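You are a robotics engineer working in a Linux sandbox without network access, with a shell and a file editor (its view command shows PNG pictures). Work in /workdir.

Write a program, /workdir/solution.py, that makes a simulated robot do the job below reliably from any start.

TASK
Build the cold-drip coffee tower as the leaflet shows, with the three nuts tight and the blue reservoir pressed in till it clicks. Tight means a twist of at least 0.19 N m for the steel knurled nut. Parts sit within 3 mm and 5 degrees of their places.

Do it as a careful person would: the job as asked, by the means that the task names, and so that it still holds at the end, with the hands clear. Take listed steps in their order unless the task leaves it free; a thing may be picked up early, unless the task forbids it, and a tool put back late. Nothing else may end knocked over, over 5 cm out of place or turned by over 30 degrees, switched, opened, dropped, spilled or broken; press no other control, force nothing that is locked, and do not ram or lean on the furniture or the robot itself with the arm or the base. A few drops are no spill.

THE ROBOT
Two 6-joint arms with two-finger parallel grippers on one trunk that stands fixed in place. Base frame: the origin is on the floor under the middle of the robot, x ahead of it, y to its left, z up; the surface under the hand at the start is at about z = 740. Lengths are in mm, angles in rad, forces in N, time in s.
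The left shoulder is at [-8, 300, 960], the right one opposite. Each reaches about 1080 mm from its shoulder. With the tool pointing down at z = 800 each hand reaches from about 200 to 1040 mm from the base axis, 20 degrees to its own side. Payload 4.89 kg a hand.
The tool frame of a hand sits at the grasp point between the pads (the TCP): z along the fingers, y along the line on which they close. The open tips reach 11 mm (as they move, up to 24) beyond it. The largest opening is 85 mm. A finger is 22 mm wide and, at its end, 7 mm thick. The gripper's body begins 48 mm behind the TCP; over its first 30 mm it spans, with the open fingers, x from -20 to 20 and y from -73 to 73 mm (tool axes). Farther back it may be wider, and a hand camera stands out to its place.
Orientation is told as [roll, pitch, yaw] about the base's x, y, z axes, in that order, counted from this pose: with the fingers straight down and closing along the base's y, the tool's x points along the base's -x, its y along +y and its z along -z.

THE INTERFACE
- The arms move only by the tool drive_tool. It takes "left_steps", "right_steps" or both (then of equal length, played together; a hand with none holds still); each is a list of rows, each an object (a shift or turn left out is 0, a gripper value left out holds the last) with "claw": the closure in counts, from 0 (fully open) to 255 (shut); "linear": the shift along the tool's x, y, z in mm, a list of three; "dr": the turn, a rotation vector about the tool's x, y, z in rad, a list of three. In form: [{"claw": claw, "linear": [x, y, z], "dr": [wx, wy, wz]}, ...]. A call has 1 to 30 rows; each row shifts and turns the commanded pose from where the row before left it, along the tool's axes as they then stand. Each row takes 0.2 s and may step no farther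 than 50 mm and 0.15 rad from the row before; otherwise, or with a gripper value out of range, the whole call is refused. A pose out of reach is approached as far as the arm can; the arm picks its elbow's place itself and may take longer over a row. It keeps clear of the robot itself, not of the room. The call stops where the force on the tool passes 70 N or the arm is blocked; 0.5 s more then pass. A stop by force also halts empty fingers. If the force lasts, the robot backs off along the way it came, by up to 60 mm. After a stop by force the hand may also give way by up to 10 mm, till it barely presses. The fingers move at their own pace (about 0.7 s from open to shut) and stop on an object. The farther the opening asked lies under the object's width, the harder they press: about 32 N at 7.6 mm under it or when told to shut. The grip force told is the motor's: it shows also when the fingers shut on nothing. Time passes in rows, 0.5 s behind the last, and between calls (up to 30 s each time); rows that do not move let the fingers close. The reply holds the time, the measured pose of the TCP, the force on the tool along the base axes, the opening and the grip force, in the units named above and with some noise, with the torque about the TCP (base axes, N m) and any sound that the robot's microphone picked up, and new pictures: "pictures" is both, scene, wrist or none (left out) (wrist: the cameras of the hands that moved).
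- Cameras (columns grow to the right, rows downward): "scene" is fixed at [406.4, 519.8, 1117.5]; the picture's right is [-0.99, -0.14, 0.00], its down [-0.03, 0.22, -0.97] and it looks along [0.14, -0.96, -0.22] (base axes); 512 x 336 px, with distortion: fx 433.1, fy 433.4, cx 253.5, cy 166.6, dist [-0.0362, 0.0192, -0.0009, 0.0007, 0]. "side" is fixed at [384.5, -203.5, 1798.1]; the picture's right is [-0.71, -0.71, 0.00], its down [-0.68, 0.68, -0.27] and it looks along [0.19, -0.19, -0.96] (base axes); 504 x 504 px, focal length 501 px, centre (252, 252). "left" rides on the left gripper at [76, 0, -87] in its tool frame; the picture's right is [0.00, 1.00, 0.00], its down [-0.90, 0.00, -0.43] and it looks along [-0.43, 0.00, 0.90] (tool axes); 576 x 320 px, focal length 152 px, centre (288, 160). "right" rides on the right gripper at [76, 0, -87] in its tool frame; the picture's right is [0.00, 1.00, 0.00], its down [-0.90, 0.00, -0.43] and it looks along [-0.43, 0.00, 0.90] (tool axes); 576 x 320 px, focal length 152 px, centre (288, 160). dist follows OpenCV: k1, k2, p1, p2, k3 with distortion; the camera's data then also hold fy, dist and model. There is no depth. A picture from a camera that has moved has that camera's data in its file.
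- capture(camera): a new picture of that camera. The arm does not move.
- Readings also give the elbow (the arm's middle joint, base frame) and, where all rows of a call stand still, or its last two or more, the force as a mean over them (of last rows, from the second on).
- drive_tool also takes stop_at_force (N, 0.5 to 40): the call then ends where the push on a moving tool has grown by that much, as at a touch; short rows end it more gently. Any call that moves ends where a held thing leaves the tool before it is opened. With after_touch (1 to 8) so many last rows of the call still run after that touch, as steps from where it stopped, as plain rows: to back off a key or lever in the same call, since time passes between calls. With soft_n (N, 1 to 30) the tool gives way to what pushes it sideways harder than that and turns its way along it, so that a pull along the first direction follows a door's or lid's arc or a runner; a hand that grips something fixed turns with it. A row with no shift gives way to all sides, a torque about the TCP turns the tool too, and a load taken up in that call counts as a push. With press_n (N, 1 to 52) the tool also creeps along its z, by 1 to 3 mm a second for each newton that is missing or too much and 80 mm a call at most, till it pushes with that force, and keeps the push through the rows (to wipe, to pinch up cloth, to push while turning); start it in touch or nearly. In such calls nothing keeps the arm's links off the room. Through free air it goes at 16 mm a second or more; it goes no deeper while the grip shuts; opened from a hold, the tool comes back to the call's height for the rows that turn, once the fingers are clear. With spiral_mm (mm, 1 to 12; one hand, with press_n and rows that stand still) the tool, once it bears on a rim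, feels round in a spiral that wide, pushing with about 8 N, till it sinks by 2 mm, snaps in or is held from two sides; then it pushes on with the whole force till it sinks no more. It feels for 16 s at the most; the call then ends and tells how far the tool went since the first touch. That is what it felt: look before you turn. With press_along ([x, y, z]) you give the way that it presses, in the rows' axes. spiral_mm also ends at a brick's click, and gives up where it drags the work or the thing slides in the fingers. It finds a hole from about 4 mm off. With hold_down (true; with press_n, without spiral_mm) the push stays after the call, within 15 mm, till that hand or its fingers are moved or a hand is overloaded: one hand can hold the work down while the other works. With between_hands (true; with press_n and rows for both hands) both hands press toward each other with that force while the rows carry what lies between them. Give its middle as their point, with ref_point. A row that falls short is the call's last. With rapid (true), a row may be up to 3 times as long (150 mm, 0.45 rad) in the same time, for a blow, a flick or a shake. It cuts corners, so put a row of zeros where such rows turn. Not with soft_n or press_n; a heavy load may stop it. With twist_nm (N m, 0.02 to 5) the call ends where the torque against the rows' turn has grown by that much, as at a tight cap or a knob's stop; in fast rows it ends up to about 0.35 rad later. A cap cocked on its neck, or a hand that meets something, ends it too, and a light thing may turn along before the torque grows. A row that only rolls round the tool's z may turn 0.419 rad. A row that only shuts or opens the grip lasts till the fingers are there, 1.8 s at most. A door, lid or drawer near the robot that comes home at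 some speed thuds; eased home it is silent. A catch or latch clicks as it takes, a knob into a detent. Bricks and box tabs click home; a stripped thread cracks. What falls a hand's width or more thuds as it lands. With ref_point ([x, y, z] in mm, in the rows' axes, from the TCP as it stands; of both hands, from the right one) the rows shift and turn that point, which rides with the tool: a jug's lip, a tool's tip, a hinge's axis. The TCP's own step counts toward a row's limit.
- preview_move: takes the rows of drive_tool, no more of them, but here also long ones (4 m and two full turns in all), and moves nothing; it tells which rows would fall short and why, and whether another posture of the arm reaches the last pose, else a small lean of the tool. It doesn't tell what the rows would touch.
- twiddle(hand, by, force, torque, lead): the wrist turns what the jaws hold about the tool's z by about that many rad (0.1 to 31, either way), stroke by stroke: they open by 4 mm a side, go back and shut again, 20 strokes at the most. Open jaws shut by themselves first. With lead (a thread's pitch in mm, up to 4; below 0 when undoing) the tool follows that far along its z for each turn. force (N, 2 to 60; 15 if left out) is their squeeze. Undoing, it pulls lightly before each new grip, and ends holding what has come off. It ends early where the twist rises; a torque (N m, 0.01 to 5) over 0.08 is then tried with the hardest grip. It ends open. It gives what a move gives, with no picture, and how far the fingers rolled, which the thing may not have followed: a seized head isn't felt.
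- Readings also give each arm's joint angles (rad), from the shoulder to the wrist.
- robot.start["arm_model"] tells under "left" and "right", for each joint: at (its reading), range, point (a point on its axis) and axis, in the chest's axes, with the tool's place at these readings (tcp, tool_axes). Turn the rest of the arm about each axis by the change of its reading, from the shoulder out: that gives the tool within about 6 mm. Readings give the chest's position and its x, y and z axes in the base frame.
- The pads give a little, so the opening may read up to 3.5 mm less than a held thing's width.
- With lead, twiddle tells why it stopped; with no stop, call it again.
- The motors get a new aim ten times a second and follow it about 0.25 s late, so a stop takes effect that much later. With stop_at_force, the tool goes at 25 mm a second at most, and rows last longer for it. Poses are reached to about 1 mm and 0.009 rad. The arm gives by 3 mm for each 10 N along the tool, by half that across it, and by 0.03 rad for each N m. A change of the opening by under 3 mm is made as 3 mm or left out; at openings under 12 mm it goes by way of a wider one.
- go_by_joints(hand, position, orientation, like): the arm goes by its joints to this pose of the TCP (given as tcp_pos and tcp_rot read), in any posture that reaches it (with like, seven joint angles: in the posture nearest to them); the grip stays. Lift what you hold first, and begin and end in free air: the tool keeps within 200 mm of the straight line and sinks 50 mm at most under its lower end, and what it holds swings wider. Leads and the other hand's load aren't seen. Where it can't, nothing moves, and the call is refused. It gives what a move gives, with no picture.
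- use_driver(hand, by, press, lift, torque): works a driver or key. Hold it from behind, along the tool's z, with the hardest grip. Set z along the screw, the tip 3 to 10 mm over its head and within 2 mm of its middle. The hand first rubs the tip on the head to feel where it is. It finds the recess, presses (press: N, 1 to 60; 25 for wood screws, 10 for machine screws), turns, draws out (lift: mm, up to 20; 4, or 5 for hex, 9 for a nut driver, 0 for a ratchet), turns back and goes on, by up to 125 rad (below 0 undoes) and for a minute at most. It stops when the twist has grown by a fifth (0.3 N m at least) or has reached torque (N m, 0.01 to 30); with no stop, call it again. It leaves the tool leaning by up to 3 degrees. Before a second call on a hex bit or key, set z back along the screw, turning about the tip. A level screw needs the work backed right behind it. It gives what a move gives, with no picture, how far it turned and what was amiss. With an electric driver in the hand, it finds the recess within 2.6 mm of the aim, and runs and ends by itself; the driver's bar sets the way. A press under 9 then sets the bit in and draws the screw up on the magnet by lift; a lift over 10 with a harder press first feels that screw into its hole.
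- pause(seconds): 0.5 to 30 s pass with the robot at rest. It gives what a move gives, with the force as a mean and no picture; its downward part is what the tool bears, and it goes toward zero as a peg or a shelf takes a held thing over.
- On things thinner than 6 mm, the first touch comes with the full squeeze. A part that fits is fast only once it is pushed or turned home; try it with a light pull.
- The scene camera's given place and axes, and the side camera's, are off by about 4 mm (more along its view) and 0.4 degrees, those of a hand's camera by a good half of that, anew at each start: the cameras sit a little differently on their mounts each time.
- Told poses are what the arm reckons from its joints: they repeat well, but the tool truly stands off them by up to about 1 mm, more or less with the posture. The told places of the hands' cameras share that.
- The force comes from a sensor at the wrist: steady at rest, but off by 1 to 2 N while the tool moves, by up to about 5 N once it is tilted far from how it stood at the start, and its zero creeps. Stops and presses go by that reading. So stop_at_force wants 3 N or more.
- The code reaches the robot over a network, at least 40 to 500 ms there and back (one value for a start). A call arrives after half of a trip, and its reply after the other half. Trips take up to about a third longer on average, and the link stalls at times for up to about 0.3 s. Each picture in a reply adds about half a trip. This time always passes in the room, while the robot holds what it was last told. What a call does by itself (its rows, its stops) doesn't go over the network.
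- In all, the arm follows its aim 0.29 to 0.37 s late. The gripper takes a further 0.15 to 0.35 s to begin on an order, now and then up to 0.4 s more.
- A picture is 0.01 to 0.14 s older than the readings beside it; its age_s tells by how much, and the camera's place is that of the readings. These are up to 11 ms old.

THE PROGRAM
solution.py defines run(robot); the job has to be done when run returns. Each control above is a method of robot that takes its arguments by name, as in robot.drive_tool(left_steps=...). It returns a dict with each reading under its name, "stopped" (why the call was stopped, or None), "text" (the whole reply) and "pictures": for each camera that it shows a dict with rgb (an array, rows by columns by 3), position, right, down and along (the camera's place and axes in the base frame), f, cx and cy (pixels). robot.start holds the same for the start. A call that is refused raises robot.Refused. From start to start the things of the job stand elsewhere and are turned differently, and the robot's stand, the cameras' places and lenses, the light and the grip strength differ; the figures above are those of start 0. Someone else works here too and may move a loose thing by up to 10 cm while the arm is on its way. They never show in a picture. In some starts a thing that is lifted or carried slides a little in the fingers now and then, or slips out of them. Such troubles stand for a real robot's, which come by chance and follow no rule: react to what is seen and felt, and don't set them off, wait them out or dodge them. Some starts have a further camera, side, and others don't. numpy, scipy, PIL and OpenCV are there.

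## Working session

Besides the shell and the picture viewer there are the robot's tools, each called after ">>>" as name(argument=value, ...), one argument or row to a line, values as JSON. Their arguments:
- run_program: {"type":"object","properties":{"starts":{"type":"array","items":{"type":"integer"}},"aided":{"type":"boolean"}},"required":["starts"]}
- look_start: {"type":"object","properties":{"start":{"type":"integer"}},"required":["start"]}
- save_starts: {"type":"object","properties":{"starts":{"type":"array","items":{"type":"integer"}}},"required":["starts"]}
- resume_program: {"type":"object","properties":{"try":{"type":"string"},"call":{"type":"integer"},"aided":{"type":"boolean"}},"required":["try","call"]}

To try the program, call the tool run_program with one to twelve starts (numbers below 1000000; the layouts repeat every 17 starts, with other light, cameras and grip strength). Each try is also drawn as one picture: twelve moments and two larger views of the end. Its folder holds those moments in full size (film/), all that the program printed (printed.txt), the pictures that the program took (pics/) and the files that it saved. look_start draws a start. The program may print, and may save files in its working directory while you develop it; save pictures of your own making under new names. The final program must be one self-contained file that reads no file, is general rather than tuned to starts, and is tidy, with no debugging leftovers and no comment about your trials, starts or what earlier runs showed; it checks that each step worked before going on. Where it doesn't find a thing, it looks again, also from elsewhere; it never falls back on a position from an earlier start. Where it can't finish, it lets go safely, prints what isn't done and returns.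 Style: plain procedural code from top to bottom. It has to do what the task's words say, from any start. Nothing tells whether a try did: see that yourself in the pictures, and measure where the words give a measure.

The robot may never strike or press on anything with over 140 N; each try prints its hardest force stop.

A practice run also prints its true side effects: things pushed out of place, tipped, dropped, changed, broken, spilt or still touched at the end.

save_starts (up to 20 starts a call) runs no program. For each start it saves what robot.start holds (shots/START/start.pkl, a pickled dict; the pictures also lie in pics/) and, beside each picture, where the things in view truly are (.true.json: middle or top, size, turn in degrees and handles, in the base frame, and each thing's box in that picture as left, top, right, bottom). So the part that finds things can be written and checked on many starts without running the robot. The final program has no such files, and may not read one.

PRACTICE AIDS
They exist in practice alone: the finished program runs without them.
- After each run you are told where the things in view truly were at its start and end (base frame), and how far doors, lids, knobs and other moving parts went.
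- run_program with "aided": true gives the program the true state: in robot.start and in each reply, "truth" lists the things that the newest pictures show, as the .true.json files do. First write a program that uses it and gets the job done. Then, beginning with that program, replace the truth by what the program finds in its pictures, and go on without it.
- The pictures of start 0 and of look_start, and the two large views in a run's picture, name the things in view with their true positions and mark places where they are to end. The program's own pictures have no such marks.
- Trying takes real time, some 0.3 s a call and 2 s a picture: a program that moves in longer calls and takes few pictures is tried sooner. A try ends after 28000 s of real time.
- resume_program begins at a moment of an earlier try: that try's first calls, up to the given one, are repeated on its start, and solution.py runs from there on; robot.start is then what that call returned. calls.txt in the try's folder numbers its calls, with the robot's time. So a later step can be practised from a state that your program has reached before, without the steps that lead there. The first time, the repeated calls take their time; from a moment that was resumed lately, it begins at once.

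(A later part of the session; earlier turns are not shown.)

```bash
cd /workdir && cat src/60_act.py src/70_run.py
```

```text
# ---------------------------------------------------------------- taking and putting

def feel_to(job, goal, step, limit, rest=0):
    """Moves toward the goal till the tool meets something; tells whether it did."""
    stopped = drive(job, rows_through(job["aim"], line(job["aim"], goal, step)) + [{}] * rest, stop_at_force=limit)
    note("  feel", np.round(here(job)[:3, 3] - goal[:3, 3], 1), force(job), stopped[:14]) if stopped else None  # dev
    check_grip(job)
    return bool(stopped)


def check_grip(job):
    held = job["held"]
    if held and not -5.0 < gap(job) - held["grip"]["width"] < 2.5:
        raise Trouble(f"the {held['kind']} is not between the fingers")


def confirm(job, thing, views):
    """Checks that the newest view shows a thing where it was thought to be; gives the small motion by which it is off."""
    kind, pose, screens = thing["kind"], thing["pose"], screens_of(job, thing)
    freedom = np.diag([0.7, 0.7, 0.4, 0, 0, 0.01] if at_rest(kind, pose) is not None else [1, 1, 1, 0.02, 0.02, 0.02])
    near, score = fit(views[-1:], kind, pose, freedom, screens, (3, 2, 2))
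    far, far_score = fit(views[-1:], kind, pose, 6 * freedom, screens, (7, 5, 3, 2))
    match = colour_match(views[-1:], kind, near, screens)
    note(f"  confirm {score:.2f} {far_score:.2f} {match:.2f}", np.round(near[:3, 3] - pose[:3, 3], 1), *[np.round(far[:3, 3] - pose[:3, 3], 1)] * int(far_score > score + 0.05))  # dev
    if score + 0.5 * match < LEAST_MATCH or (far_score > score + 0.14 and differs(kind, near, far) > 3.5):
        raise Trouble(f"the {kind} is not where it was")
    return fit(views, kind, pose, freedom, screens, (3, 2, 2))[0] @ np.linalg.inv(pose)


def pinched(kind, in_tool):
    """A thing's pose in the tool once the pads have centred it and turned it flat against themselves."""
    if kind in STEPS:
        middle, axis = middle_of(kind, in_tool), unit(in_tool[:3, 2] * [1, 0, 1])
    else:
        middle, axis = carry(in_tool, [45, 0, 6]), unit(in_tool[:3, 2] * [1, 0, 1])
    side = np.array([0, np.sign(in_tool[1, 1]), 0])
    axes = np.stack([np.cross(side, axis), side, axis], 1)
    return frame(middle * [1, 0, 1] - axes @ carry(np.linalg.inv(in_tool), middle), axes)


def pick_up(job, thing, grip, hold):
    kind = thing["kind"]
    tool = hold["pose"] @ grip["tool"]
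    outside = shifted(tool, -hold["back"] * tool[:3, 2])
    set_opening(job, min(grip["width"] + WIDER_TO_TAKE, 85))
    travel(job, shifted(outside, hold["rise"] * UP), rest=2)
    views = [look(job)]
    lower = shifted(confirm(job, thing, views) @ outside, (25 if hold["back"] else 45) * UP)
    if feel_to(job, lower, 5, 6):
        raise Trouble(f"something is in the way to the {kind}")
    motion = confirm(job, thing, views + [look(job)])
    thing["pose"] = motion @ thing["pose"]
    if any(feel_to(job, motion @ goal, 4, 5) for goal in [outside] * bool(hold["back"]) + [tool]):
        raise Trouble(f"the fingers met something at the {kind}")
    before = here(job)
    drive(job, [{"claw": 255}])
    thing.update(grip=grip, in_tool=pinched(kind, np.linalg.inv(before) @ motion @ hold["pose"]))
    job["held"] = thing
    note(f"  grip gap {gap(job):.1f} of {grip['width']}", force(job))  # dev
    check_grip(job)
    if feel_to(job, nudged(job, 10 * UP), 2.5, 15):
        raise Trouble(f"the {kind} does not come free")
    move(job, nudged(job, (hold["rise"] - 9) * UP), 14, rest=2)
    see_in_hand(job, [look(job)], 1.0)


def see_in_hand(job, views, doubt=0.4):
    """Corrects how the held thing sits between the fingers, where it may have slid or swung."""
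    check_grip(job)
    held, tool = job["held"], here(job)
    kind, pose, (x, y, z) = held["kind"], tool @ held["in_tool"], tool[:3, :3].T
    pads, views = carry(tool, [0, 0, finger_tip(gap(job)) - 8]), [dict(view, pose=tool @ job["mount"]) for view in views]

    def fitted(guess, shift, angle, reaches, slide=np.zeros(3)):
        lever = pads - middle_of(kind, guess)
        freedom = [np.r_[way, 0, 0, 0] for way in (shift * x, 0.15 * y, shift * z, slide)] \
            + [np.r_[np.cross(lever, axis), axis] for axis in (angle * y, 0.002 * x, 0.002 * z)]
        result, score = fit(views, kind, guess, np.array(freedom), (), reaches)
        return result, score + (0 if MADE_OF[kind] in PALE else 0.3 * colour_match(views, kind, result, []))

    swing = 0.015 if kind == "sleeve" else 0.005
    steady, score = fitted(pose, 0.6 * doubt, swing * doubt, (3, 2, 2))
    ways = [unit(way - y * (way @ y)) for way in [-UP] + [sign * pose[:3, 2] for sign in (-1, 1) if pose[2, 2] < 0.9]]
    rivals = [fitted(shifted(pose, length * way), 0.5, 1.5 * swing, (3, 2, 2), 1.5 * way) for way in ways for length in range(2, 21, 3)]
    for angle in (-0.3, -0.12, 0, 0.12, 0.3):
        swung, swung_score = fitted(frame(pads, turn(angle * y)) @ shifted(pose, -pads), 0.7, 0.05, (5, 3, 2))
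        rivals.append((swung, swung_score - 0.1 * (MADE_OF[kind] in PALE)))
    slid, slid_score = max(rivals, key=lambda result: result[1])
    note(f"  in hand {score:.2f} {slid_score:.2f}", np.round(steady[:3, 3] - pose[:3, 3], 1), *([np.round(slid[:3, 3] - pose[:3, 3], 1), np.round(turn_vector(slid[:3, :3] @ pose[:3, :3].T) @ y, 3)] * int(slid_score > score + 0.05)))  # dev
    held["in_tool"] = np.linalg.inv(tool) @ (slid if slid_score > score + 0.1 else steady)


def upright_at(job, seat):
    """The pose of the tool that brings the held thing to its seat with the least turn."""
    held = job["held"]
    pose = here(job) @ held["in_tool"]
    axes = axes_along(pose[:3, 2]).T @ pose[:3, :3] if held["kind"] in STEPS else seat[:3, :3]
    return frame(seat[:3, 3], axes) @ np.linalg.inv(held["in_tool"])


def receiver_of(job, step):
    return [thing for thing in built(job) if thing["kind"] == step["onto"]][-1]


def seat_of(job, step):
    place = receiver_of(job, step)["pose"] @ (frame() if step["rod"] is None else ARMS[step["rod"]])
    return frame([*place[:2, 3], TABLE + step["height"]], tower_pose(job)[:3, :3])


def seen_seat(job, step, views):
    """The seat where these views show it, which makes up for what the arm is off by in this posture."""
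    motion, score = fit_tower(job, views, 1.2, 0.01, (4, 3, 2))
    mouth = carry(seat_of(job, step), step["entry"] * UP)
    seen = carry(motion, mouth)
    if score < 0.4 or np.linalg.norm(seen - mouth) > 3.5:
        return None
    receiver = receiver_of(job, step)
    if receiver["kind"] != "tower":
        guess, screens = motion @ receiver["pose"], solids_for(thing for thing in built(job) if thing is not receiver)
        pose, score = fit([past_load(job, view) for view in views], receiver["kind"], guess, np.diag([0.7, 0.7, 0.4, 0, 0, 0]), screens, (3, 2))
        note(f"  receiver {score:.2f}", np.round(pose[:3, 3] - guess[:3, 3], 1))  # dev
        seen += pose[:3, 3] - guess[:3, 3]
    shift_tower(job, motion)
    return frame(seen - step["entry"] * UP, tower_pose(job)[:3, :3])


def rise_clear(job):
    """Goes straight up till the fingers are free to open and shut, above everything near."""
    balls = carried_balls(job) if job["held"] else np.concatenate([hand_balls(85), hand_balls(40), hand_balls(0)])
    column = [nudged(job, height * UP) for height in range(0, 300, 10)]
    rooms = clearance(column, balls, solids_of(job))
    if rooms.max() > 0:
        move(job, column[np.argmax(rooms >= min(12, rooms.max()))], 12)


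def let_go(job, wider, back=0):
    held = job["held"]
    held["pose"] = here(job) @ held["in_tool"]
    job["held"] = None
    set_opening(job, held["grip"]["width"] + wider)
    if back:
        move(job, nudged(job, -back * here(job)[:3, 2]), 6)
    note(f"  opened {gap(job):.1f}", force(job))  # dev
    feel_to(job, nudged(job, 20 * UP), 4, 10)


def held_at(job):
    """Where the foot of the held thing is."""
    return (here(job) @ job["held"]["in_tool"])[:3, 3]


def aim_for(job, foot):
    """The commanded pose that takes the foot of the held thing to this point, without a turn."""
    return frame(foot - held_at(job) + here(job)[:3, 3], job["aim"][:3, :3])


def enter(job, step, seat):
    """Lowers the held thing past the rim that takes it; each landing on the rim rules out the places round it."""
    held, mouth, sink = job["held"], carry(seat, step["entry"] * UP), min(step["entry"] / 2, 4.0)
    offsets = floor_grid((-8, -8), (8.1, 8.1), 0.25) * [1, 1, 0]
    along_view = unit((mouth - (here(job) @ CAMERA)[:3, 3]) * [1, 1, 0])
    belief = (1 + (offsets @ along_view / 3.0) ** 2 + (offsets @ np.cross(UP, along_view) / 1.6) ** 2) ** -2.5
    for attempt in range(24):
        offset = offsets.reshape(-1, 3)[np.argmax(gaussian_filter(belief, 2.5))]
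        follow(job, [aim_for(job, [*(mouth + offset)[:2], held_at(job)[2]])])
        touched = feel_to(job, aim_for(job, mouth + offset - (sink + 1.5) * UP), 0.8, 3)
        landed = held_at(job) - mouth
        note("  poke", np.round([landed @ along_view, landed @ np.cross(UP, along_view), landed[2]], 1))  # dev
        if not touched or landed[2] < -sink:
            return
        for place, doubt in ((landed * [1, 1, 0], 0.85), (offset, 0.4)):
            belief *= 1 - doubt * np.exp(-np.linalg.norm(offsets - place, axis=-1) ** 4)
        if landed[2] > 3:
            held["in_tool"] = np.linalg.inv(here(job)) @ shifted(here(job) @ held["in_tool"], -landed[2] * UP)
        move(job, nudged(job, max(3.5 - landed[2], 3.5) * UP), rest=1)
        if attempt % 4 == 3 or landed[2] > 3:
            see_in_hand(job, [look(job)], 0.2)
    raise Trouble(f"the {held['kind']} finds no way in")


def lower_to(job, step, seat, unloaded):
    """Lowers the held thing bit by bit till it rests; it gives way to pushes from the side, and is wiggled where it catches."""
    wiggles, caught = 0, None
    while wiggles < 14:
        left = held_at(job)[2] - seat[2, 3]
        quick = left > 7 and not wiggles
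        touched = feel_to(job, nudged(job, -(min(left - 4, 25) if quick else min(left + 6, 12)) * UP), 3 if quick else 1, 4.5, rest=2)
        if touched:
            drive(job, [{}] * 2)
        push, now = (force(job) - unloaded) * [1, 1, 0], held_at(job)[2] - seat[2, 3]
        note(f"  down {now:.1f}" + "T" * touched, *[np.round(push[:2], 1)] * int(np.linalg.norm(push) > 0.8))  # dev
        if now < -5 or (touched and now < (2.5 if wiggles < 4 else min(step["entry"] - 3, 12)) and np.linalg.norm(push) < 2.5):
            return
        if not touched or not wiggles or now < caught[1] - 2:
            wiggles, caught = 0, (job["aim"], now)
        if np.linalg.norm(push) > 0.8:
            move(job, nudged(job, unit(push) * min(0.35 * np.linalg.norm(push), 1.2)))
            caught = (job["aim"], now)
        if touched:
            wiggles += 1
            foot, side = held_at(job), spun(frame(), 137 * wiggles)[:3, 0] * (0.5 + 0.04 * wiggles)
            twist = turn(0.008 * (wiggles % 3 - 1) * (wiggles > 4) * (step["kind"] == "plate") * UP)
            follow(job, [nudged(job, 2 * UP), frame(foot + side + 2 * UP, twist) @ shifted(caught[0], -foot)])
    raise Trouble(f"the {step['kind']} does not go down")


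def aside(job, tool):
    """A pose beside this one from which much of the tower shows past the hand and its load."""
    poses = [shifted(tool, 60 * way + height * UP) for way in ring(0) for height in (0, 30)]
    view, counts = past_load(job, job["view"]), []
    for pose, room in zip(poses, clearance(poses, carried_balls(job), solids_of(job))):
        eye = pose @ job["mount"]
        points = outline("tower", tower_pose(job), eye[:3, 3])[0]
        counts.append((room > 13) * in_sight(dict(view, pose=eye), points, []).sum() / np.linalg.norm(eye[:3, 3] - points.mean(0)))
    return poses[np.argmax(counts)] if max(counts) else tool


def hover(job, step, hold):
    """Brings the held thing over its seat, and gives that seat as it is seen from there."""
    turned = np.linalg.inv(hold["seat"]) @ hold["pose"]
    for _ in range(2):
        seat = seat_of(job, step)
        travel(job, aside(job, shifted(seat @ turned @ job["held"]["grip"]["tool"], hold["rise"] * UP)), rest=2)
        views = [look(job)]
        see_in_hand(job, views)
        seat = seen_seat(job, step, views)
        if seat is not None:
            tool = upright_at(job, seat @ turned)
            travel(job, shifted(tool, hold["rise"] * UP))
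            if feel_to(job, shifted(tool, (step["entry"] + 14) * UP), 5, 6, rest=2):
                raise Trouble("something is in the way to the seat")
            views.append(look(job))
            see_in_hand(job, views)
            seat = seen_seat(job, step, views)
        if seat is not None:
            return seat @ turned
        rise_clear(job)
        measure_tower(job)
    raise Trouble("the tower is not seen where it should be")


def insert(job, step, hold):
    """Carries the held thing to its seat on the tower and lowers it till it rests there."""
    seat = hover(job, step, hold)
    tool = upright_at(job, seat)
    move(job, shifted(tool, (held_at(job)[2] - seat[2, 3]) * UP), rest=3)
    unloaded = force(job)
    if step["kind"] == "nut":
        feel_to(job, aim_for(job, carry(seat, -8 * UP)), 0.8, 3)
    else:
        enter(job, step, seat)
        if step["fall"]:
            feel_to(job, nudged(job, (seat[2, 3] + step["fall"] - held_at(job)[2]) * UP), 3, 5)
        else:
            lower_to(job, step, seat, unloaded)
    note("  seat", np.round(held_at(job) - seat[:3, 3], 1))  # dev


def check_seated(job, thing):
    view = look(job)
    motion, score = fit_tower(job, [view], 1.5, 0.01, (4, 3, 2))
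    guess = motion @ thing["pose"]
    shift_tower(job, motion) if score > 0.45 else None
    pose, score = fit([view], thing["kind"], guess, np.diag([1.0, 1.0, 1.0, 0.02, 0.02, 0.005]), screens_of(job, thing), (4, 3, 2))
    note(f"  seated {score:.2f} {colour_match([view], thing['kind'], pose, screens_of(job, thing)):.2f}", np.round(pose[:3, 3] - guess[:3, 3], 1), true_offset(job, thing))  # dev


def screw_down(job):
    for _ in range(4):
        job["reply"] = job["robot"].twiddle(hand="right", by=31, force=15, torque=0.3, lead=1.25)
        job["aim"] = here(job)
        note("  twiddle", np.round(here(job)[:3, 3], 1), job["reply"]["stopped"], extra(job))  # dev
        if job["reply"]["stopped"] or "tight" in job["reply"]["text"] or "rose" in job["reply"]["text"]:
            break


def press_home(job):
    down = here(job)[:3, :3].T @ -UP
    drive(job, [{}] * 10, press_n=32, press_along=down.tolist())
    note("  press", np.round(here(job)[:3, 3], 1), job["reply"]["stopped"], extra(job))  # dev


# ---------------------------------------------------------------- the job

def step_for(kind, onto, height, entry, rod=None, fall=0):
    """A part, the kind of thing that takes it, its height over the table, and how far above that it enters."""
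    return {"kind": kind, "onto": onto, "height": height, "entry": entry, "rod": rod, "fall": fall}


LEAFLET = [step_for("carafe", "tower", 14, 8)] \
    + [step_for("sleeve", "tower", 22, ROD_TOP - 22, rod) for rod in range(3)] \
    + [step_for("plate", "tower", 106, ROD_TOP - 106), step_for("cylinder", "plate", 102, 16),
       step_for("filter", "cylinder", 122, 42, fall=8), step_for("spreader", "cylinder", 157.5, 6.5)] \
    + [step_for("sleeve", "tower", 118, ROD_TOP - 118, rod) for rod in range(3)] \
    + [step_for("plate", "tower", 202, ROD_TOP - 202)] \
    + [step_for("nut", "tower", ROD_TOP - 2, 2, rod) for rod in range(3)] \
    + [step_for("dripper", "plate", 190, 13), step_for("reservoir", "dripper", 220, 12), step_for("cover", "reservoir", 291.5, 6.5)]


def free_spots(job, thing):
    """Places on the bench with the most room round them, and well away from the wall."""
    spots = floor_grid(job["home"][:2] + [BENCH_FRONT + 70, WALL + 120], job["home"][:2] + [LEAFLET_FOOT - 60, 170], 15)
    spots = spots[on_bench(job["home"], spots)]
    firm, loose = surroundings(job, thing)
    room = np.min([distance_to(solid, spots + 10 * UP) for solid in firm[1:] + loose], 0)
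    worth = np.minimum(room, 110) - 0.5 * np.maximum(job["home"][1] + WALL + 240 - spots[:, 1], 0) \
        - 0.5 * np.maximum(430 - spots[:, 0], 0) - 1000 * (room < (80 if thing["kind"] == "plate" else 50))
    chosen = []
    for index in np.argsort(-worth):
        if worth[index] > -500 and len(chosen) < 4 and all(np.linalg.norm(spots[index] - spot) > 70 for spot in chosen):
            chosen.append(spots[index])
    return chosen


def parking_poses(job, thing, lying):
    """Steady poses for a thing on free parts of the bench."""
    kind = thing["kind"]
    tilts = [tilt for tilt in resting_tilts(kind) if np.sin(tilt) > 0.8] if lying else [0.0] * (kind not in ("dripper", "reservoir"))
    for spot in free_spots(job, thing):
        for tilt in tilts:
            for yaw in range(0, 360, 45) if lying else range(0, 120 if kind == "plate" else 1, 30):
                pose = spun(frame(), yaw) @ frame(axes=turn([0, tilt, 0]))
                yield shifted(pose, spot - [*middle_of(kind, pose)[:2], lowest(kind, pose)])


def plan_parking(job, thing, take, onward):
    """A move to a free place from which the thing can go on; failing that, one that turns it toward upright."""
    kind, world = thing["kind"], surroundings(job, thing)
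    for lying in (False, True):
        for pose in parking_poses(job, thing, lying):
            plan = plan_move(kind, take, holds_at(kind, pose, WIDER_TO_TAKE, world))
            if plan and (onward is None or plan_move(kind, holds_at(kind, pose, WIDER_TO_TAKE, world), onward)):
                return plan
    return plan_parking(job, thing, take, None) if onward else None


def set_down(job, hold):
    held = job["held"]
    tool = hold["pose"] @ held["grip"]["tool"]
    travel(job, shifted(tool, hold["rise"] * UP), rest=2)
    check_grip(job)
    see_in_hand(job, [look(job)])
    tool = hold["pose"] @ np.linalg.inv(held["in_tool"])
    if not feel_to(job, shifted(tool, 6 * UP), 5, 5):
        feel_to(job, shifted(tool, -6 * UP), 1.0, 3.5)
    let_go(job, WIDER_TO_TAKE, hold["back"])
    rise_clear(job)
    held["pose"] = hold["pose"]


def things_on(job, thing):
    """The loose things that lie on this one or lean on it."""
    lifted = solids_at(thing["kind"], shifted(thing["pose"], 6 * UP))
    return [other for other in loose_things(job) if other is not thing and other["kind"] not in FURNITURE and thing["kind"] == "plate"
            and min(distance_to(solid, carry(other["pose"], skin_points(other["kind"]))).min() for solid in lifted) < 0]


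def choose_move(job, step, put):
    """The next move toward a step: the thing to take, the plan for it, and whether it goes to its seat."""
    kind = step["kind"]
    if not any(thing["kind"] == kind for thing in loose_things(job)):
        find_missing(job, [kind])
    things = sorted((thing for thing in loose_things(job) if thing["kind"] == kind), key=lambda thing: -thing["score"])
    if not things:
        raise Trouble(f"no {kind} is to be found")
    takes = [holds_at(kind, thing["pose"], WIDER_TO_TAKE, surroundings(job, thing)) for thing in things]
    best = None
    for thing, take in zip(things, takes):
        plan = not things_on(job, thing) and not (best and best[1]["worth"] > 11) and plan_move(kind, take, put)
        if plan and (not best or plan["worth"] > best[1]["worth"]):
            best = thing, plan, True
    if best:
        return best
    for thing, take in zip(things, takes):
        plan = not things_on(job, thing) and plan_parking(job, thing, take, put)
        if plan:
            return thing, plan, False
    for thing in things:
        for other in things_on(job, thing):
            plan = plan_parking(job, other, holds_at(other["kind"], other["pose"], WIDER_TO_TAKE, surroundings(job, other)), None)
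            if plan:
                return other, plan, False
    raise Trouble(f"no grip on a {kind} is free")


def recover(job):
    """Brings the hand up out of trouble, and puts down what it still holds."""
    held = job["held"]
    if held and not -5.0 < gap(job) - held["grip"]["width"] < 2.5:
        job["held"] = None
        set_opening(job, held["grip"]["width"] + WIDER_TO_LET_GO)
    rise_clear(job)
    if job["held"]:
        kind, grip, world = held["kind"], held["grip"], surroundings(job, held)
        holds = (best_hold(kind, pose, grip, WIDER_TO_TAKE, world) for lying in (False, True) for pose in parking_poses(job, held, lying))
        set_down(job, next(hold for hold in holds if hold))


def do_step(job, step):
    kind = step["kind"]
    if kind == "plate":
        measure_tower(job)
    for _ in range(8):
        thing = None
        try:
            seat = shifted(seat_of(job, step), step["fall"] * UP)
            holds = holds_at(kind, seat, WIDER_TO_LET_GO, surroundings(job, None), 230 if kind == "carafe" else step["entry"] + 22)
            thing, plan, final = choose_move(job, step, lambda grip: None if kind == "nut" and grip["lean"] else holds(grip))
            if not thing.get("inspected") and (thing["score"] < 0.7 or thing["pose"][2, 2] < 0.999):
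                search_near(job, middle_of(thing["kind"], thing["pose"]))
                continue
            note(thing["kind"], "final" if final else "park", plan["grip"]["lean"], f"{plan['take']['room']:.0f}/{plan['put']['room']:.0f}", np.round(thing["pose"][:3, 3]), f"t={job['reply']['time']:.0f}")  # dev
            pick_up(job, thing, plan["grip"], plan["take"])
            if not final:
                set_down(job, plan["put"])
                continue
            insert(job, step, dict(plan["put"], seat=seat))
            if kind == "nut":
                screw_down(job)
            if kind == "reservoir":
                press_home(job)
            let_go(job, WIDER_TO_LET_GO)
            forget(job, [thing])
            thing.update(placed=True, pose=shifted(seat_of(job, step), (214 - step["height"]) * UP * (kind == "nut")))
            job["things"].append(thing)
            rise_clear(job)
            set_opening(job, 85)
            check_seated(job, thing)
            return
        except Trouble as trouble:
            print(f"{kind}: {trouble}")
            dev_trouble(job)  # dev
            recover(job)
            if thing:
                search_near(job, middle_of(thing["kind"], thing["pose"]))
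    raise Trouble(f"the {kind} could not be fitted")


def move_left_hand_aside(robot):
    start = tool_pose(robot.start, "left")
    raised = frame([*start[:2, 3], max(start[2, 3], 1100)], start[:3, :3])
    rows = rows_through(start, line(start, raised, 45) + line(raised, frame([450, 250, 1300], start[:3, :3]), 45))
    for first in range(0, len(rows), 30):
        robot.drive_tool(left_steps=rows[first:first + 30])


def run(robot):
    job = {"robot": robot, "reply": robot.start, "aim": tool_pose(robot.start), "things": [], "held": None}
    move_left_hand_aside(robot)
    first_survey(job)
    find_missing(job, KIT)
    for step in LEAFLET:
        do_step(job, step)
```

```bash
cd /workdir && cat dev_main.py dev_hooks.py mk lg ed.py rp.py par.sh tplan.py; ls runs; ls runs/016_start7
```

```text
class _Spy:
    def __init__(s,r): s.r=r;s.start=r.start;s.Refused=r.Refused;s.calls=0;s.truth={}
    def __getattr__(s,n):
        f=getattr(s.r,n)
        def g(**k):
            s.calls+=1;o=f(**k)
            if 'truth' in o: s.truth=o['truth']
            return o
        return g
def _state(job):
    return _pk.loads(_pk.dumps({k:([{a:b for a,b in t.items() if a!='all'} for t in v] if k=='things' else v) for k,v in job.items() if k not in('robot','reply','held','view')}))
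_run,_snap,_do=run,snap,do_step
_PICS=[]
def snap(job):
    p=_snap(job);h=job['held']
    _pk.dump(dict(pic=p,tool=here(job),gap=gap(job),state=_state(job),held=[t is h for t in job['things']].index(True) if h else None,truth=job['robot'].truth,call=job['robot'].calls),open(f"p{_DEV['n']:03d}.pkl",'wb'));_DEV['n']+=1
    if len(job['things'])>1: note(f"  pic {_DEV['n']-1}")
    return p
def do_step(job,step):
    i=[s is step for s in LEAFLET].index(True)
    _pk.dump(_state(job),open(f'state{i}.pkl','wb'));note(f"== step {i} call {job['robot'].calls}")
    _do(job,step)
def run(robot):
    try: _run2(robot)
    except BaseException as e:
        import traceback;note('CRASH',traceback.format_exc()[-900:]);print('CRASH',repr(e)[:150])
def _run2(robot):
    np.set_printoptions(precision=3,suppress=True,linewidth=200)
    _DEV['log']=open('log.txt','w');spy=_Spy(robot)
    cfg=eval(open('/workdir/resume.txt').read() or 'None') if _os.path.exists('/workdir/resume.txt') else None
    import builtins
    global print
    def print(*a,**k):
        builtins.print(*a,**k)
        if 'file' not in k: builtins.print('!!',*a,file=_DEV['log'],flush=True)
    if not cfg: return _run(spy)
    folder,first,last,calls=cfg;spy.calls=calls
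    job=_pk.load(open(f'/workdir/runs/{folder}/state{first}.pkl','rb'));job.update(robot=spy,reply=robot.start,held=None);job.setdefault("aim",here(job))
    for step in LEAFLET[first:last+1]: do_step(job,step)


import pickle as _pk, os as _os
_DEV={'log':None,'n':0}
def note(*a):
    if _DEV['log']: print(*a,file=_DEV['log'],flush=True)
def describe(job):
    return ' '.join(f"{t['kind'][:3]}{t['score']:.2f}"+(f"t{np.degrees(np.arccos(min(t['pose'][2,2],1))):.0f}" if t['pose'][2,2]<.999 else '') for t in job['things'] if not t.get('placed'))
def extra(job):
    return ' | '.join(l for l in job['reply']['text'].split('\n') if not any(w in l for w in ('tcp','left_','elbow','chest','joint','_force','time')))
def true_offset(job,thing):
    T=[t for t in getattr(job['robot'],'truth',[]) if thing['kind'] in t['name'].replace('reservoir cover','cover')]
    if not T: return ''
    t=min(T,key=lambda t:np.linalg.norm(np.r_[t['centre'][:2],t['foot_top_z'][0]]-thing['pose'][:3,3]))
    return f"TRUE {np.round(np.r_[t['centre'][:2],t['foot_top_z'][0]]-thing['pose'][:3,3],1)} t{t['tilt']}"
def dev_trouble(job):
    _DEV['troubles']=_DEV.get('troubles',0)+1
    if _DEV['troubles']>_DEV.get('most',4) or job['reply']['time']>2400: raise SystemExit('dev abort')
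#!/bin/bash
# usage: ./mk [dev_main.py] -> solution.py (with dev lines); ./mk final -> clean
cd /workdir; cat src/*.py dev_hooks.py > lib.py
if [ "$1" = final ]; then cat src/*.py | grep -v '  # dev$' > solution.py
elif [ -n "$1" ]; then cat lib.py "$1" > solution.py; else cp lib.py solution.py; fi
python3 -m py_compile solution.py
#!/bin/bash
# lg run from to [width] -> compact log of steps; V=1 keeps the feel lines
awk -v a=$2 -v b=$3 'BEGIN{s=-1} /^== step/{s=$3} s>=a&&s<=b' runs/$1/log.txt | { [ -n "$V" ] && cat || grep -v '^  feel'; } | sed 's/stopped in row/S/; s/(right hand)//; s/; the commanded.*//; s/  */ /g; s/\[ /[/g; s/ \]/]/g; s/\.\]/]/g; s/-0\. /0 /g; s/\([0-9]\)\. /\1 /g; s/\b0\./\./g; s/ poke //; s/in hand/ih/; s/ down /d/;s/confirm/cf/;s/tower/tw/' | tr '\n' ';' | sed 's/== step/\n#/g; s/; pic / p/g' | cut -c1-${4:-1500}; echo
import re
def sub(path,old,new,count=1):
    path='/workdir/src/'+path+'.py';s=open(path).read();assert old in s,(path,old[:60]);open(path,'w').write(s.replace(old,new,count))
def rd(path,name,new):
    path='/workdir/src/'+path+'.py';s=open(path).read()
    m=re.search(r'^(@[^\n]*\n)?def '+name+r'\(.*?(?=^\n\n\S|\Z)',s,re.S|re.M);assert m,name
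    open(path,'w').write(s[:m.start()]+new.strip('\n')+'\n'+s[m.end():] if new.strip() else s[:m.start()]+s[m.end()+2:])
from viz import *
def load(run,n):
    d=pickle.load(open(f'/workdir/runs/{run}/p{n:03d}.pkl','rb'));j=d['state']
    j['held']=j['things'][d['held']] if d['held'] is not None else None
    if j['held']: j['held']['pose']=d['tool']@j['held']['in_tool']
    d['view']=L.view_of(j,d['pic'],d['gap']);d['job']=j
    return d
def crop(view,things,box=(168,60,408,260),k=2.6,gain=1.5,screens=True):
    x0,y0,x1,y1=box;im=cv2.convertScaleAbs(cv2.resize(view['rgb'][y0:y1,x0:x1,::-1].copy(),None,fx=k,fy=k,interpolation=cv2.INTER_CUBIC),alpha=gain)
    for t in things:
        P=L.outline(t['kind'],t['pose'],view['pose'][:3,3])[0];P=P[L.in_sight(view,P,L.solids_for([o for o in things if o is not t]))]
        for q in (L.project(view,P)-[x0,y0]+.5)*k-.5: cv2.circle(im,(int(q[0]*8),int(q[1]*8)),6,(0,255,0),-1,cv2.LINE_AA,3)
    return im
def show(run,ns,cols=2,**k):
    ims=[]
    for n in ns:
        d=load(run,n);ims.append(crop(d['view'],[t for t in d['job']['things']],**k));cv2.putText(ims[-1],str(n),(3,14),0,.5,(255,255,0),1)
    sheet(ims,cols)
if __name__=='__main__': show(sys.argv[1],list(map(int,sys.argv[2:])))
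#!/bin/bash
# usage: par.sh script.py a b c d ...   (splits args over 2 procs)
export OMP_NUM_THREADS=1 OPENBLAS_NUM_THREADS=1; S=$1; shift; A=(); B=(); i=0
for x in "$@"; do if ((i++%2)); then B+=($x); else A+=($x); fi; done
python3 $S ${A[@]} > /tmp/o1 2>&1 & python3 $S ${B[@]} > /tmp/o2 2>&1; wait; cat /tmp/o1 /tmp/o2
from viz import *
import time
from lib import *
PLAN=[('carafe',None,14,7)]+[('sleeve',a,20.5,205.5) for a in range(3)]+[('plate',None,104.5,121.5),('cylinder',None,102.5,14),('filter',None,120,45),('spreader',None,158.5,6)]+[('sleeve',a,116.5,109.5) for a in range(3)]+[('plate',None,200.5,25.5)]+[('nut',a,212.5,13.5) for a in range(3)]+[('dripper',None,190.5,22),('reservoir',None,220.5,12),('cover',None,292.5,6)]
for s in map(int,sys.argv[1:]):
    F=pickle.load(open(f'data/found{s}.pkl','rb'));th=[dict(kind=k,pose=p) for k,p in F];th[0]['placed']=True;job={'things':th,'home':th[0]['pose'][:3,3]};T=th[0]['pose'];txt='';t0=time.time()
    for kind,a,z,entry in PLAN:
        seat=shifted(T@(ARMS[a] if a is not None else frame()),z*UP);res=[];t=time.time();put=holds_at(kind,seat,4 if kind=='filter' else 6,surroundings(job,None),entry+15 if kind!='carafe' else 230)
        for x in [x for x in th if x['kind']==kind and not x.get('placed')]:
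            w=surroundings(job,x)
            p=plan_move(kind,holds_at(kind,x['pose'],WIDER_TO_TAKE,w),put);res.append((p['worth'] if p else -99,x,p))
            if p and p['worth']> 11: break
        _,x,p=max(res,key=lambda r:r[0])
        if p: txt+=f" {kind[:3]} {p['grip']['lean']}:{p['take']['room']:.0f}/{p['put']['room']:.0f}"+('b' if p['take']['back'] else '')
        else: txt+=f" {kind.upper()} NONE"
        if time.time()-t>8: txt+=f"({time.time()-t:.0f}s)"
        x['pose']=seat;x['placed']=True
    print(s,f'{time.time()-t0:.0f}s',txt,flush=True)
002_start3
003_start0
004_start0
005_start0
005_start1
006_start10
006_start11
006_start12
006_start13
006_start2
006_start3
006_start4
006_start5
006_start6
006_start7
006_start8
006_start9
007_start14
007_start15
007_start16
008_start0
009_start0
010_start0
011_start12
012_start12
012_start7
013_start12
014_start12
014_start15
014_start7
014_start9
015_start12
016_start12
016_start15
016_start7
016_start9
calls.txt
film
film.png
log.txt
p000.pkl
p001.pkl
p002.pkl
p003.pkl
p004.pkl
p005.pkl
p006.pkl
p007.pkl
p008.pkl
p009.pkl
p010.pkl
p011.pkl
p012.pkl
p013.pkl
p014.pkl
p015.pkl
p016.pkl
p017.pkl
p018.pkl
p019.pkl
p020.pkl
p021.pkl
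p022.pkl
p023.pkl
p024.pkl
p025.pkl
p026.pkl
p027.pkl
p028.pkl
p029.pkl
p030.pkl
p031.pkl
p032.pkl
p033.pkl
p034.pkl
p035.pkl
p036.pkl
p037.pkl
p038.pkl
p039.pkl
p040.pkl
p041.pkl
p042.pkl
p043.pkl
p044.pkl
p045.pkl
p046.pkl
p047.pkl
p048.pkl
p049.pkl
p050.pkl
p051.pkl
p052.pkl
p053.pkl
p054.pkl
p055.pkl
p056.pkl
p057.pkl
p058.pkl
p059.pkl
p060.pkl
p061.pkl
p062.pkl
p063.pkl
p064.pkl
p065.pkl
p066.pkl
p067.pkl
p068.pkl
p069.pkl
p070.pkl
p071.pkl
p072.pkl
p073.pkl
p074.pkl
p075.pkl
p076.pkl
p077.pkl
p078.pkl
p079.pkl
p080.pkl
p081.pkl
p082.pkl
p083.pkl
p084.pkl
p085.pkl
p086.pkl
p087.pkl
p088.pkl
p089.pkl
p090.pkl
p091.pkl
p092.pkl
p093.pkl
p094.pkl
p095.pkl
p096.pkl
p097.pkl
p098.pkl
p099.pkl
p100.pkl
p101.pkl
p102.pkl
p103.pkl
p104.pkl
p105.pkl
p106.pkl
p107.pkl
p108.pkl
p109.pkl
p110.pkl
p111.pkl
p112.pkl
p113.pkl
p114.pkl
p115.pkl
p116.pkl
p117.pkl
pics
printed.txt
solution.py
state0.pkl
state1.pkl
state10.pkl
state11.pkl
state12.pkl
state13.pkl
state14.pkl
state15.pkl
state2.pkl
state3.pkl
state4.pkl
state5.pkl
state6.pkl
state7.pkl
state8.pkl
state9.pkl
```

```bash
cd /workdir && cat runs/016_start7/printed.txt; ./lg 016_start7 15 17 2500; echo; cat runs/016_start15/printed.txt; ./lg 016_start15 -1 2 3000; cat runs/016_start12/printed.txt runs/016_start9/printed.txt; tail -5 runs/016_start15/calls.txt
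```

```text
dripper: stopped in row 4 (right hand): the held thing left the tool; the commanded pose is now the measured one
dripper: no grip on a dripper is free
dripper: no grip on a dripper is free
dripper: no grip on a dripper is free
dripper: no grip on a dripper is free
CRASH SystemExit('dev abort')

# 15 call 500;dripper final 30 10/8 [627 -645 740] t=1460 p112; cf .78 .80 .76 [-.4 -.2 -.1] p113; cf .69 .70 .69 [-.3 -.5 -.1]; grip gap 34.0 of 34 [-1.82 .83 2.78];!! dripper: S 4 : the held thing left the tool p114 p115 p116 p117;search bar1.28 rac1.00 res1.16t90 cov1.24 dri1.06t90 [];!! dripper: no grip on a dripper is free;!! dripper: no grip on a dripper is free;!! dripper: no grip on a dripper is free;!! dripper: no grip on a dripper is free;CRASH a {kind} is free");<run_path>.Trouble: no grip on a dripper is free;;During handling of the above exception, another exception occurred:;;Traceback (most recent call last):; File "solution.py", line 1833, in run; try: _run2(robot); ~~~~~^^^^^^^; File "solution.py", line 1845, in _run2; if not cfg: return _run(spy); ~~~~^^^^^; File "solution.py", line 1789, in run; do_step(job, step); ~~~~~~~^^^^^^^^^^^; File "solution.py", line 1831, in do_step; _do(job,step); ~~~^^^^^^^^^^; File "solution.py", line 1768, in do_step; dev_trouble(job) # dev; ~~~~~~~~~~~^^^^^; File "solution.py", line 1807, in dev_trouble; if _DEV['troubles']>_DEV.get('most',4) or job['reply']['time']>2400: raise SystemExit('dev abort'); ^^^^^^^^^^^^^^^^^^^^^^^^^^^^^;SystemExit: dev abort;;!! CRASH SystemExit('dev abort');


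carafe: stopped in row 14 (right hand): the held thing left the tool; the commanded pose is now the measured one
carafe: no grip on a carafe is free
carafe: no grip on a carafe is free
carafe: no grip on a carafe is free
carafe: no grip on a carafe is free
CRASH SystemExit('dev abort')
search bar1.18 rac0.94 res1.07t90 spr1.07 dri1.22 sle1.20 sle1.17 sle1.16 sle1.15 sle1.04 sle0.99 pla1.15 pla1.13 cov1.18 car1.02 cyl0.93 fil1.00 nut1.01 nut0.91 nut0.82 [];
# 0 call 27;carafe final 0 10/7 [496 -263 740] t=46 p12; cf .53 .53 .64 [-.3 -.1 -.1] p13; cf .56 .57 .78 [-.4 0 -.2]; grip gap 55.1 of 56 [-.08 .01 .97] p14; ih .61 .62 [.4 0 -.3];!! carafe: S 14 : the held thing left the tool p15 p16 p17 p18;search bar1.18 rac0.94 res1.07t90 spr1.07 dri1.22 sle1.20 sle1.17 sle1.16 sle1.15 sle1.04 sle0.99 pla1.15 pla1.13 cov1.18 cyl0.93 fil1.00 nut1.01 nut0.91 nut0.82 ['carafe'] p19 p20 p21 p22 p23 p24 p25 p26 p27;search bar1.19 rac0.92 res1.11t90 spr1.09 dri1.17 sle1.21 sle1.20 sle1.15 sle1.12 sle1.04 sle1.02 pla1.13 pla1.09 cov1.18 car0.74 cyl0.93 fil1.00 nut1.00 nut0.90 nut0.84 [];!! carafe: no grip on a carafe is free;!! carafe: no grip on a carafe is free;!! carafe: no grip on a carafe is free;!! carafe: no grip on a carafe is free;CRASH a {kind} is free");<run_path>.Trouble: no grip on a carafe is free;;During handling of the above exception, another exception occurred:;;Traceback (most recent call last):; File "solution.py", line 1833, in run; try: _run2(robot); ~~~~~^^^^^^^; File "solution.py", line 1845, in _run2; if not cfg: return _run(spy); ~~~~^^^^^; File "solution.py", line 1789, in run; do_step(job, step); ~~~~~~~^^^^^^^^^^^; File "solution.py", line 1831, in do_step; _do(job,step); ~~~^^^^^^^^^^; File "solution.py", line 1768, in do_step; dev_trouble(job) # dev; ~~~~~~~~~~~^^^^^;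 File "solution.py", line 1807, in dev_trouble; if _DEV['troubles']>_DEV.get('most',4) or job['reply']['time']>2400: raise SystemExit('dev abort'); ^^^^^^^^^^^^^^^^^^^^^^^^^^^^^;SystemExit: dev abort;;!! CRASH SystemExit('dev abort');

68 167.6 s drive_tool
69 168.2 s capture
70 199.7 s drive_tool
71 231.1 s drive_tool
72 262.6 s drive_tool
```

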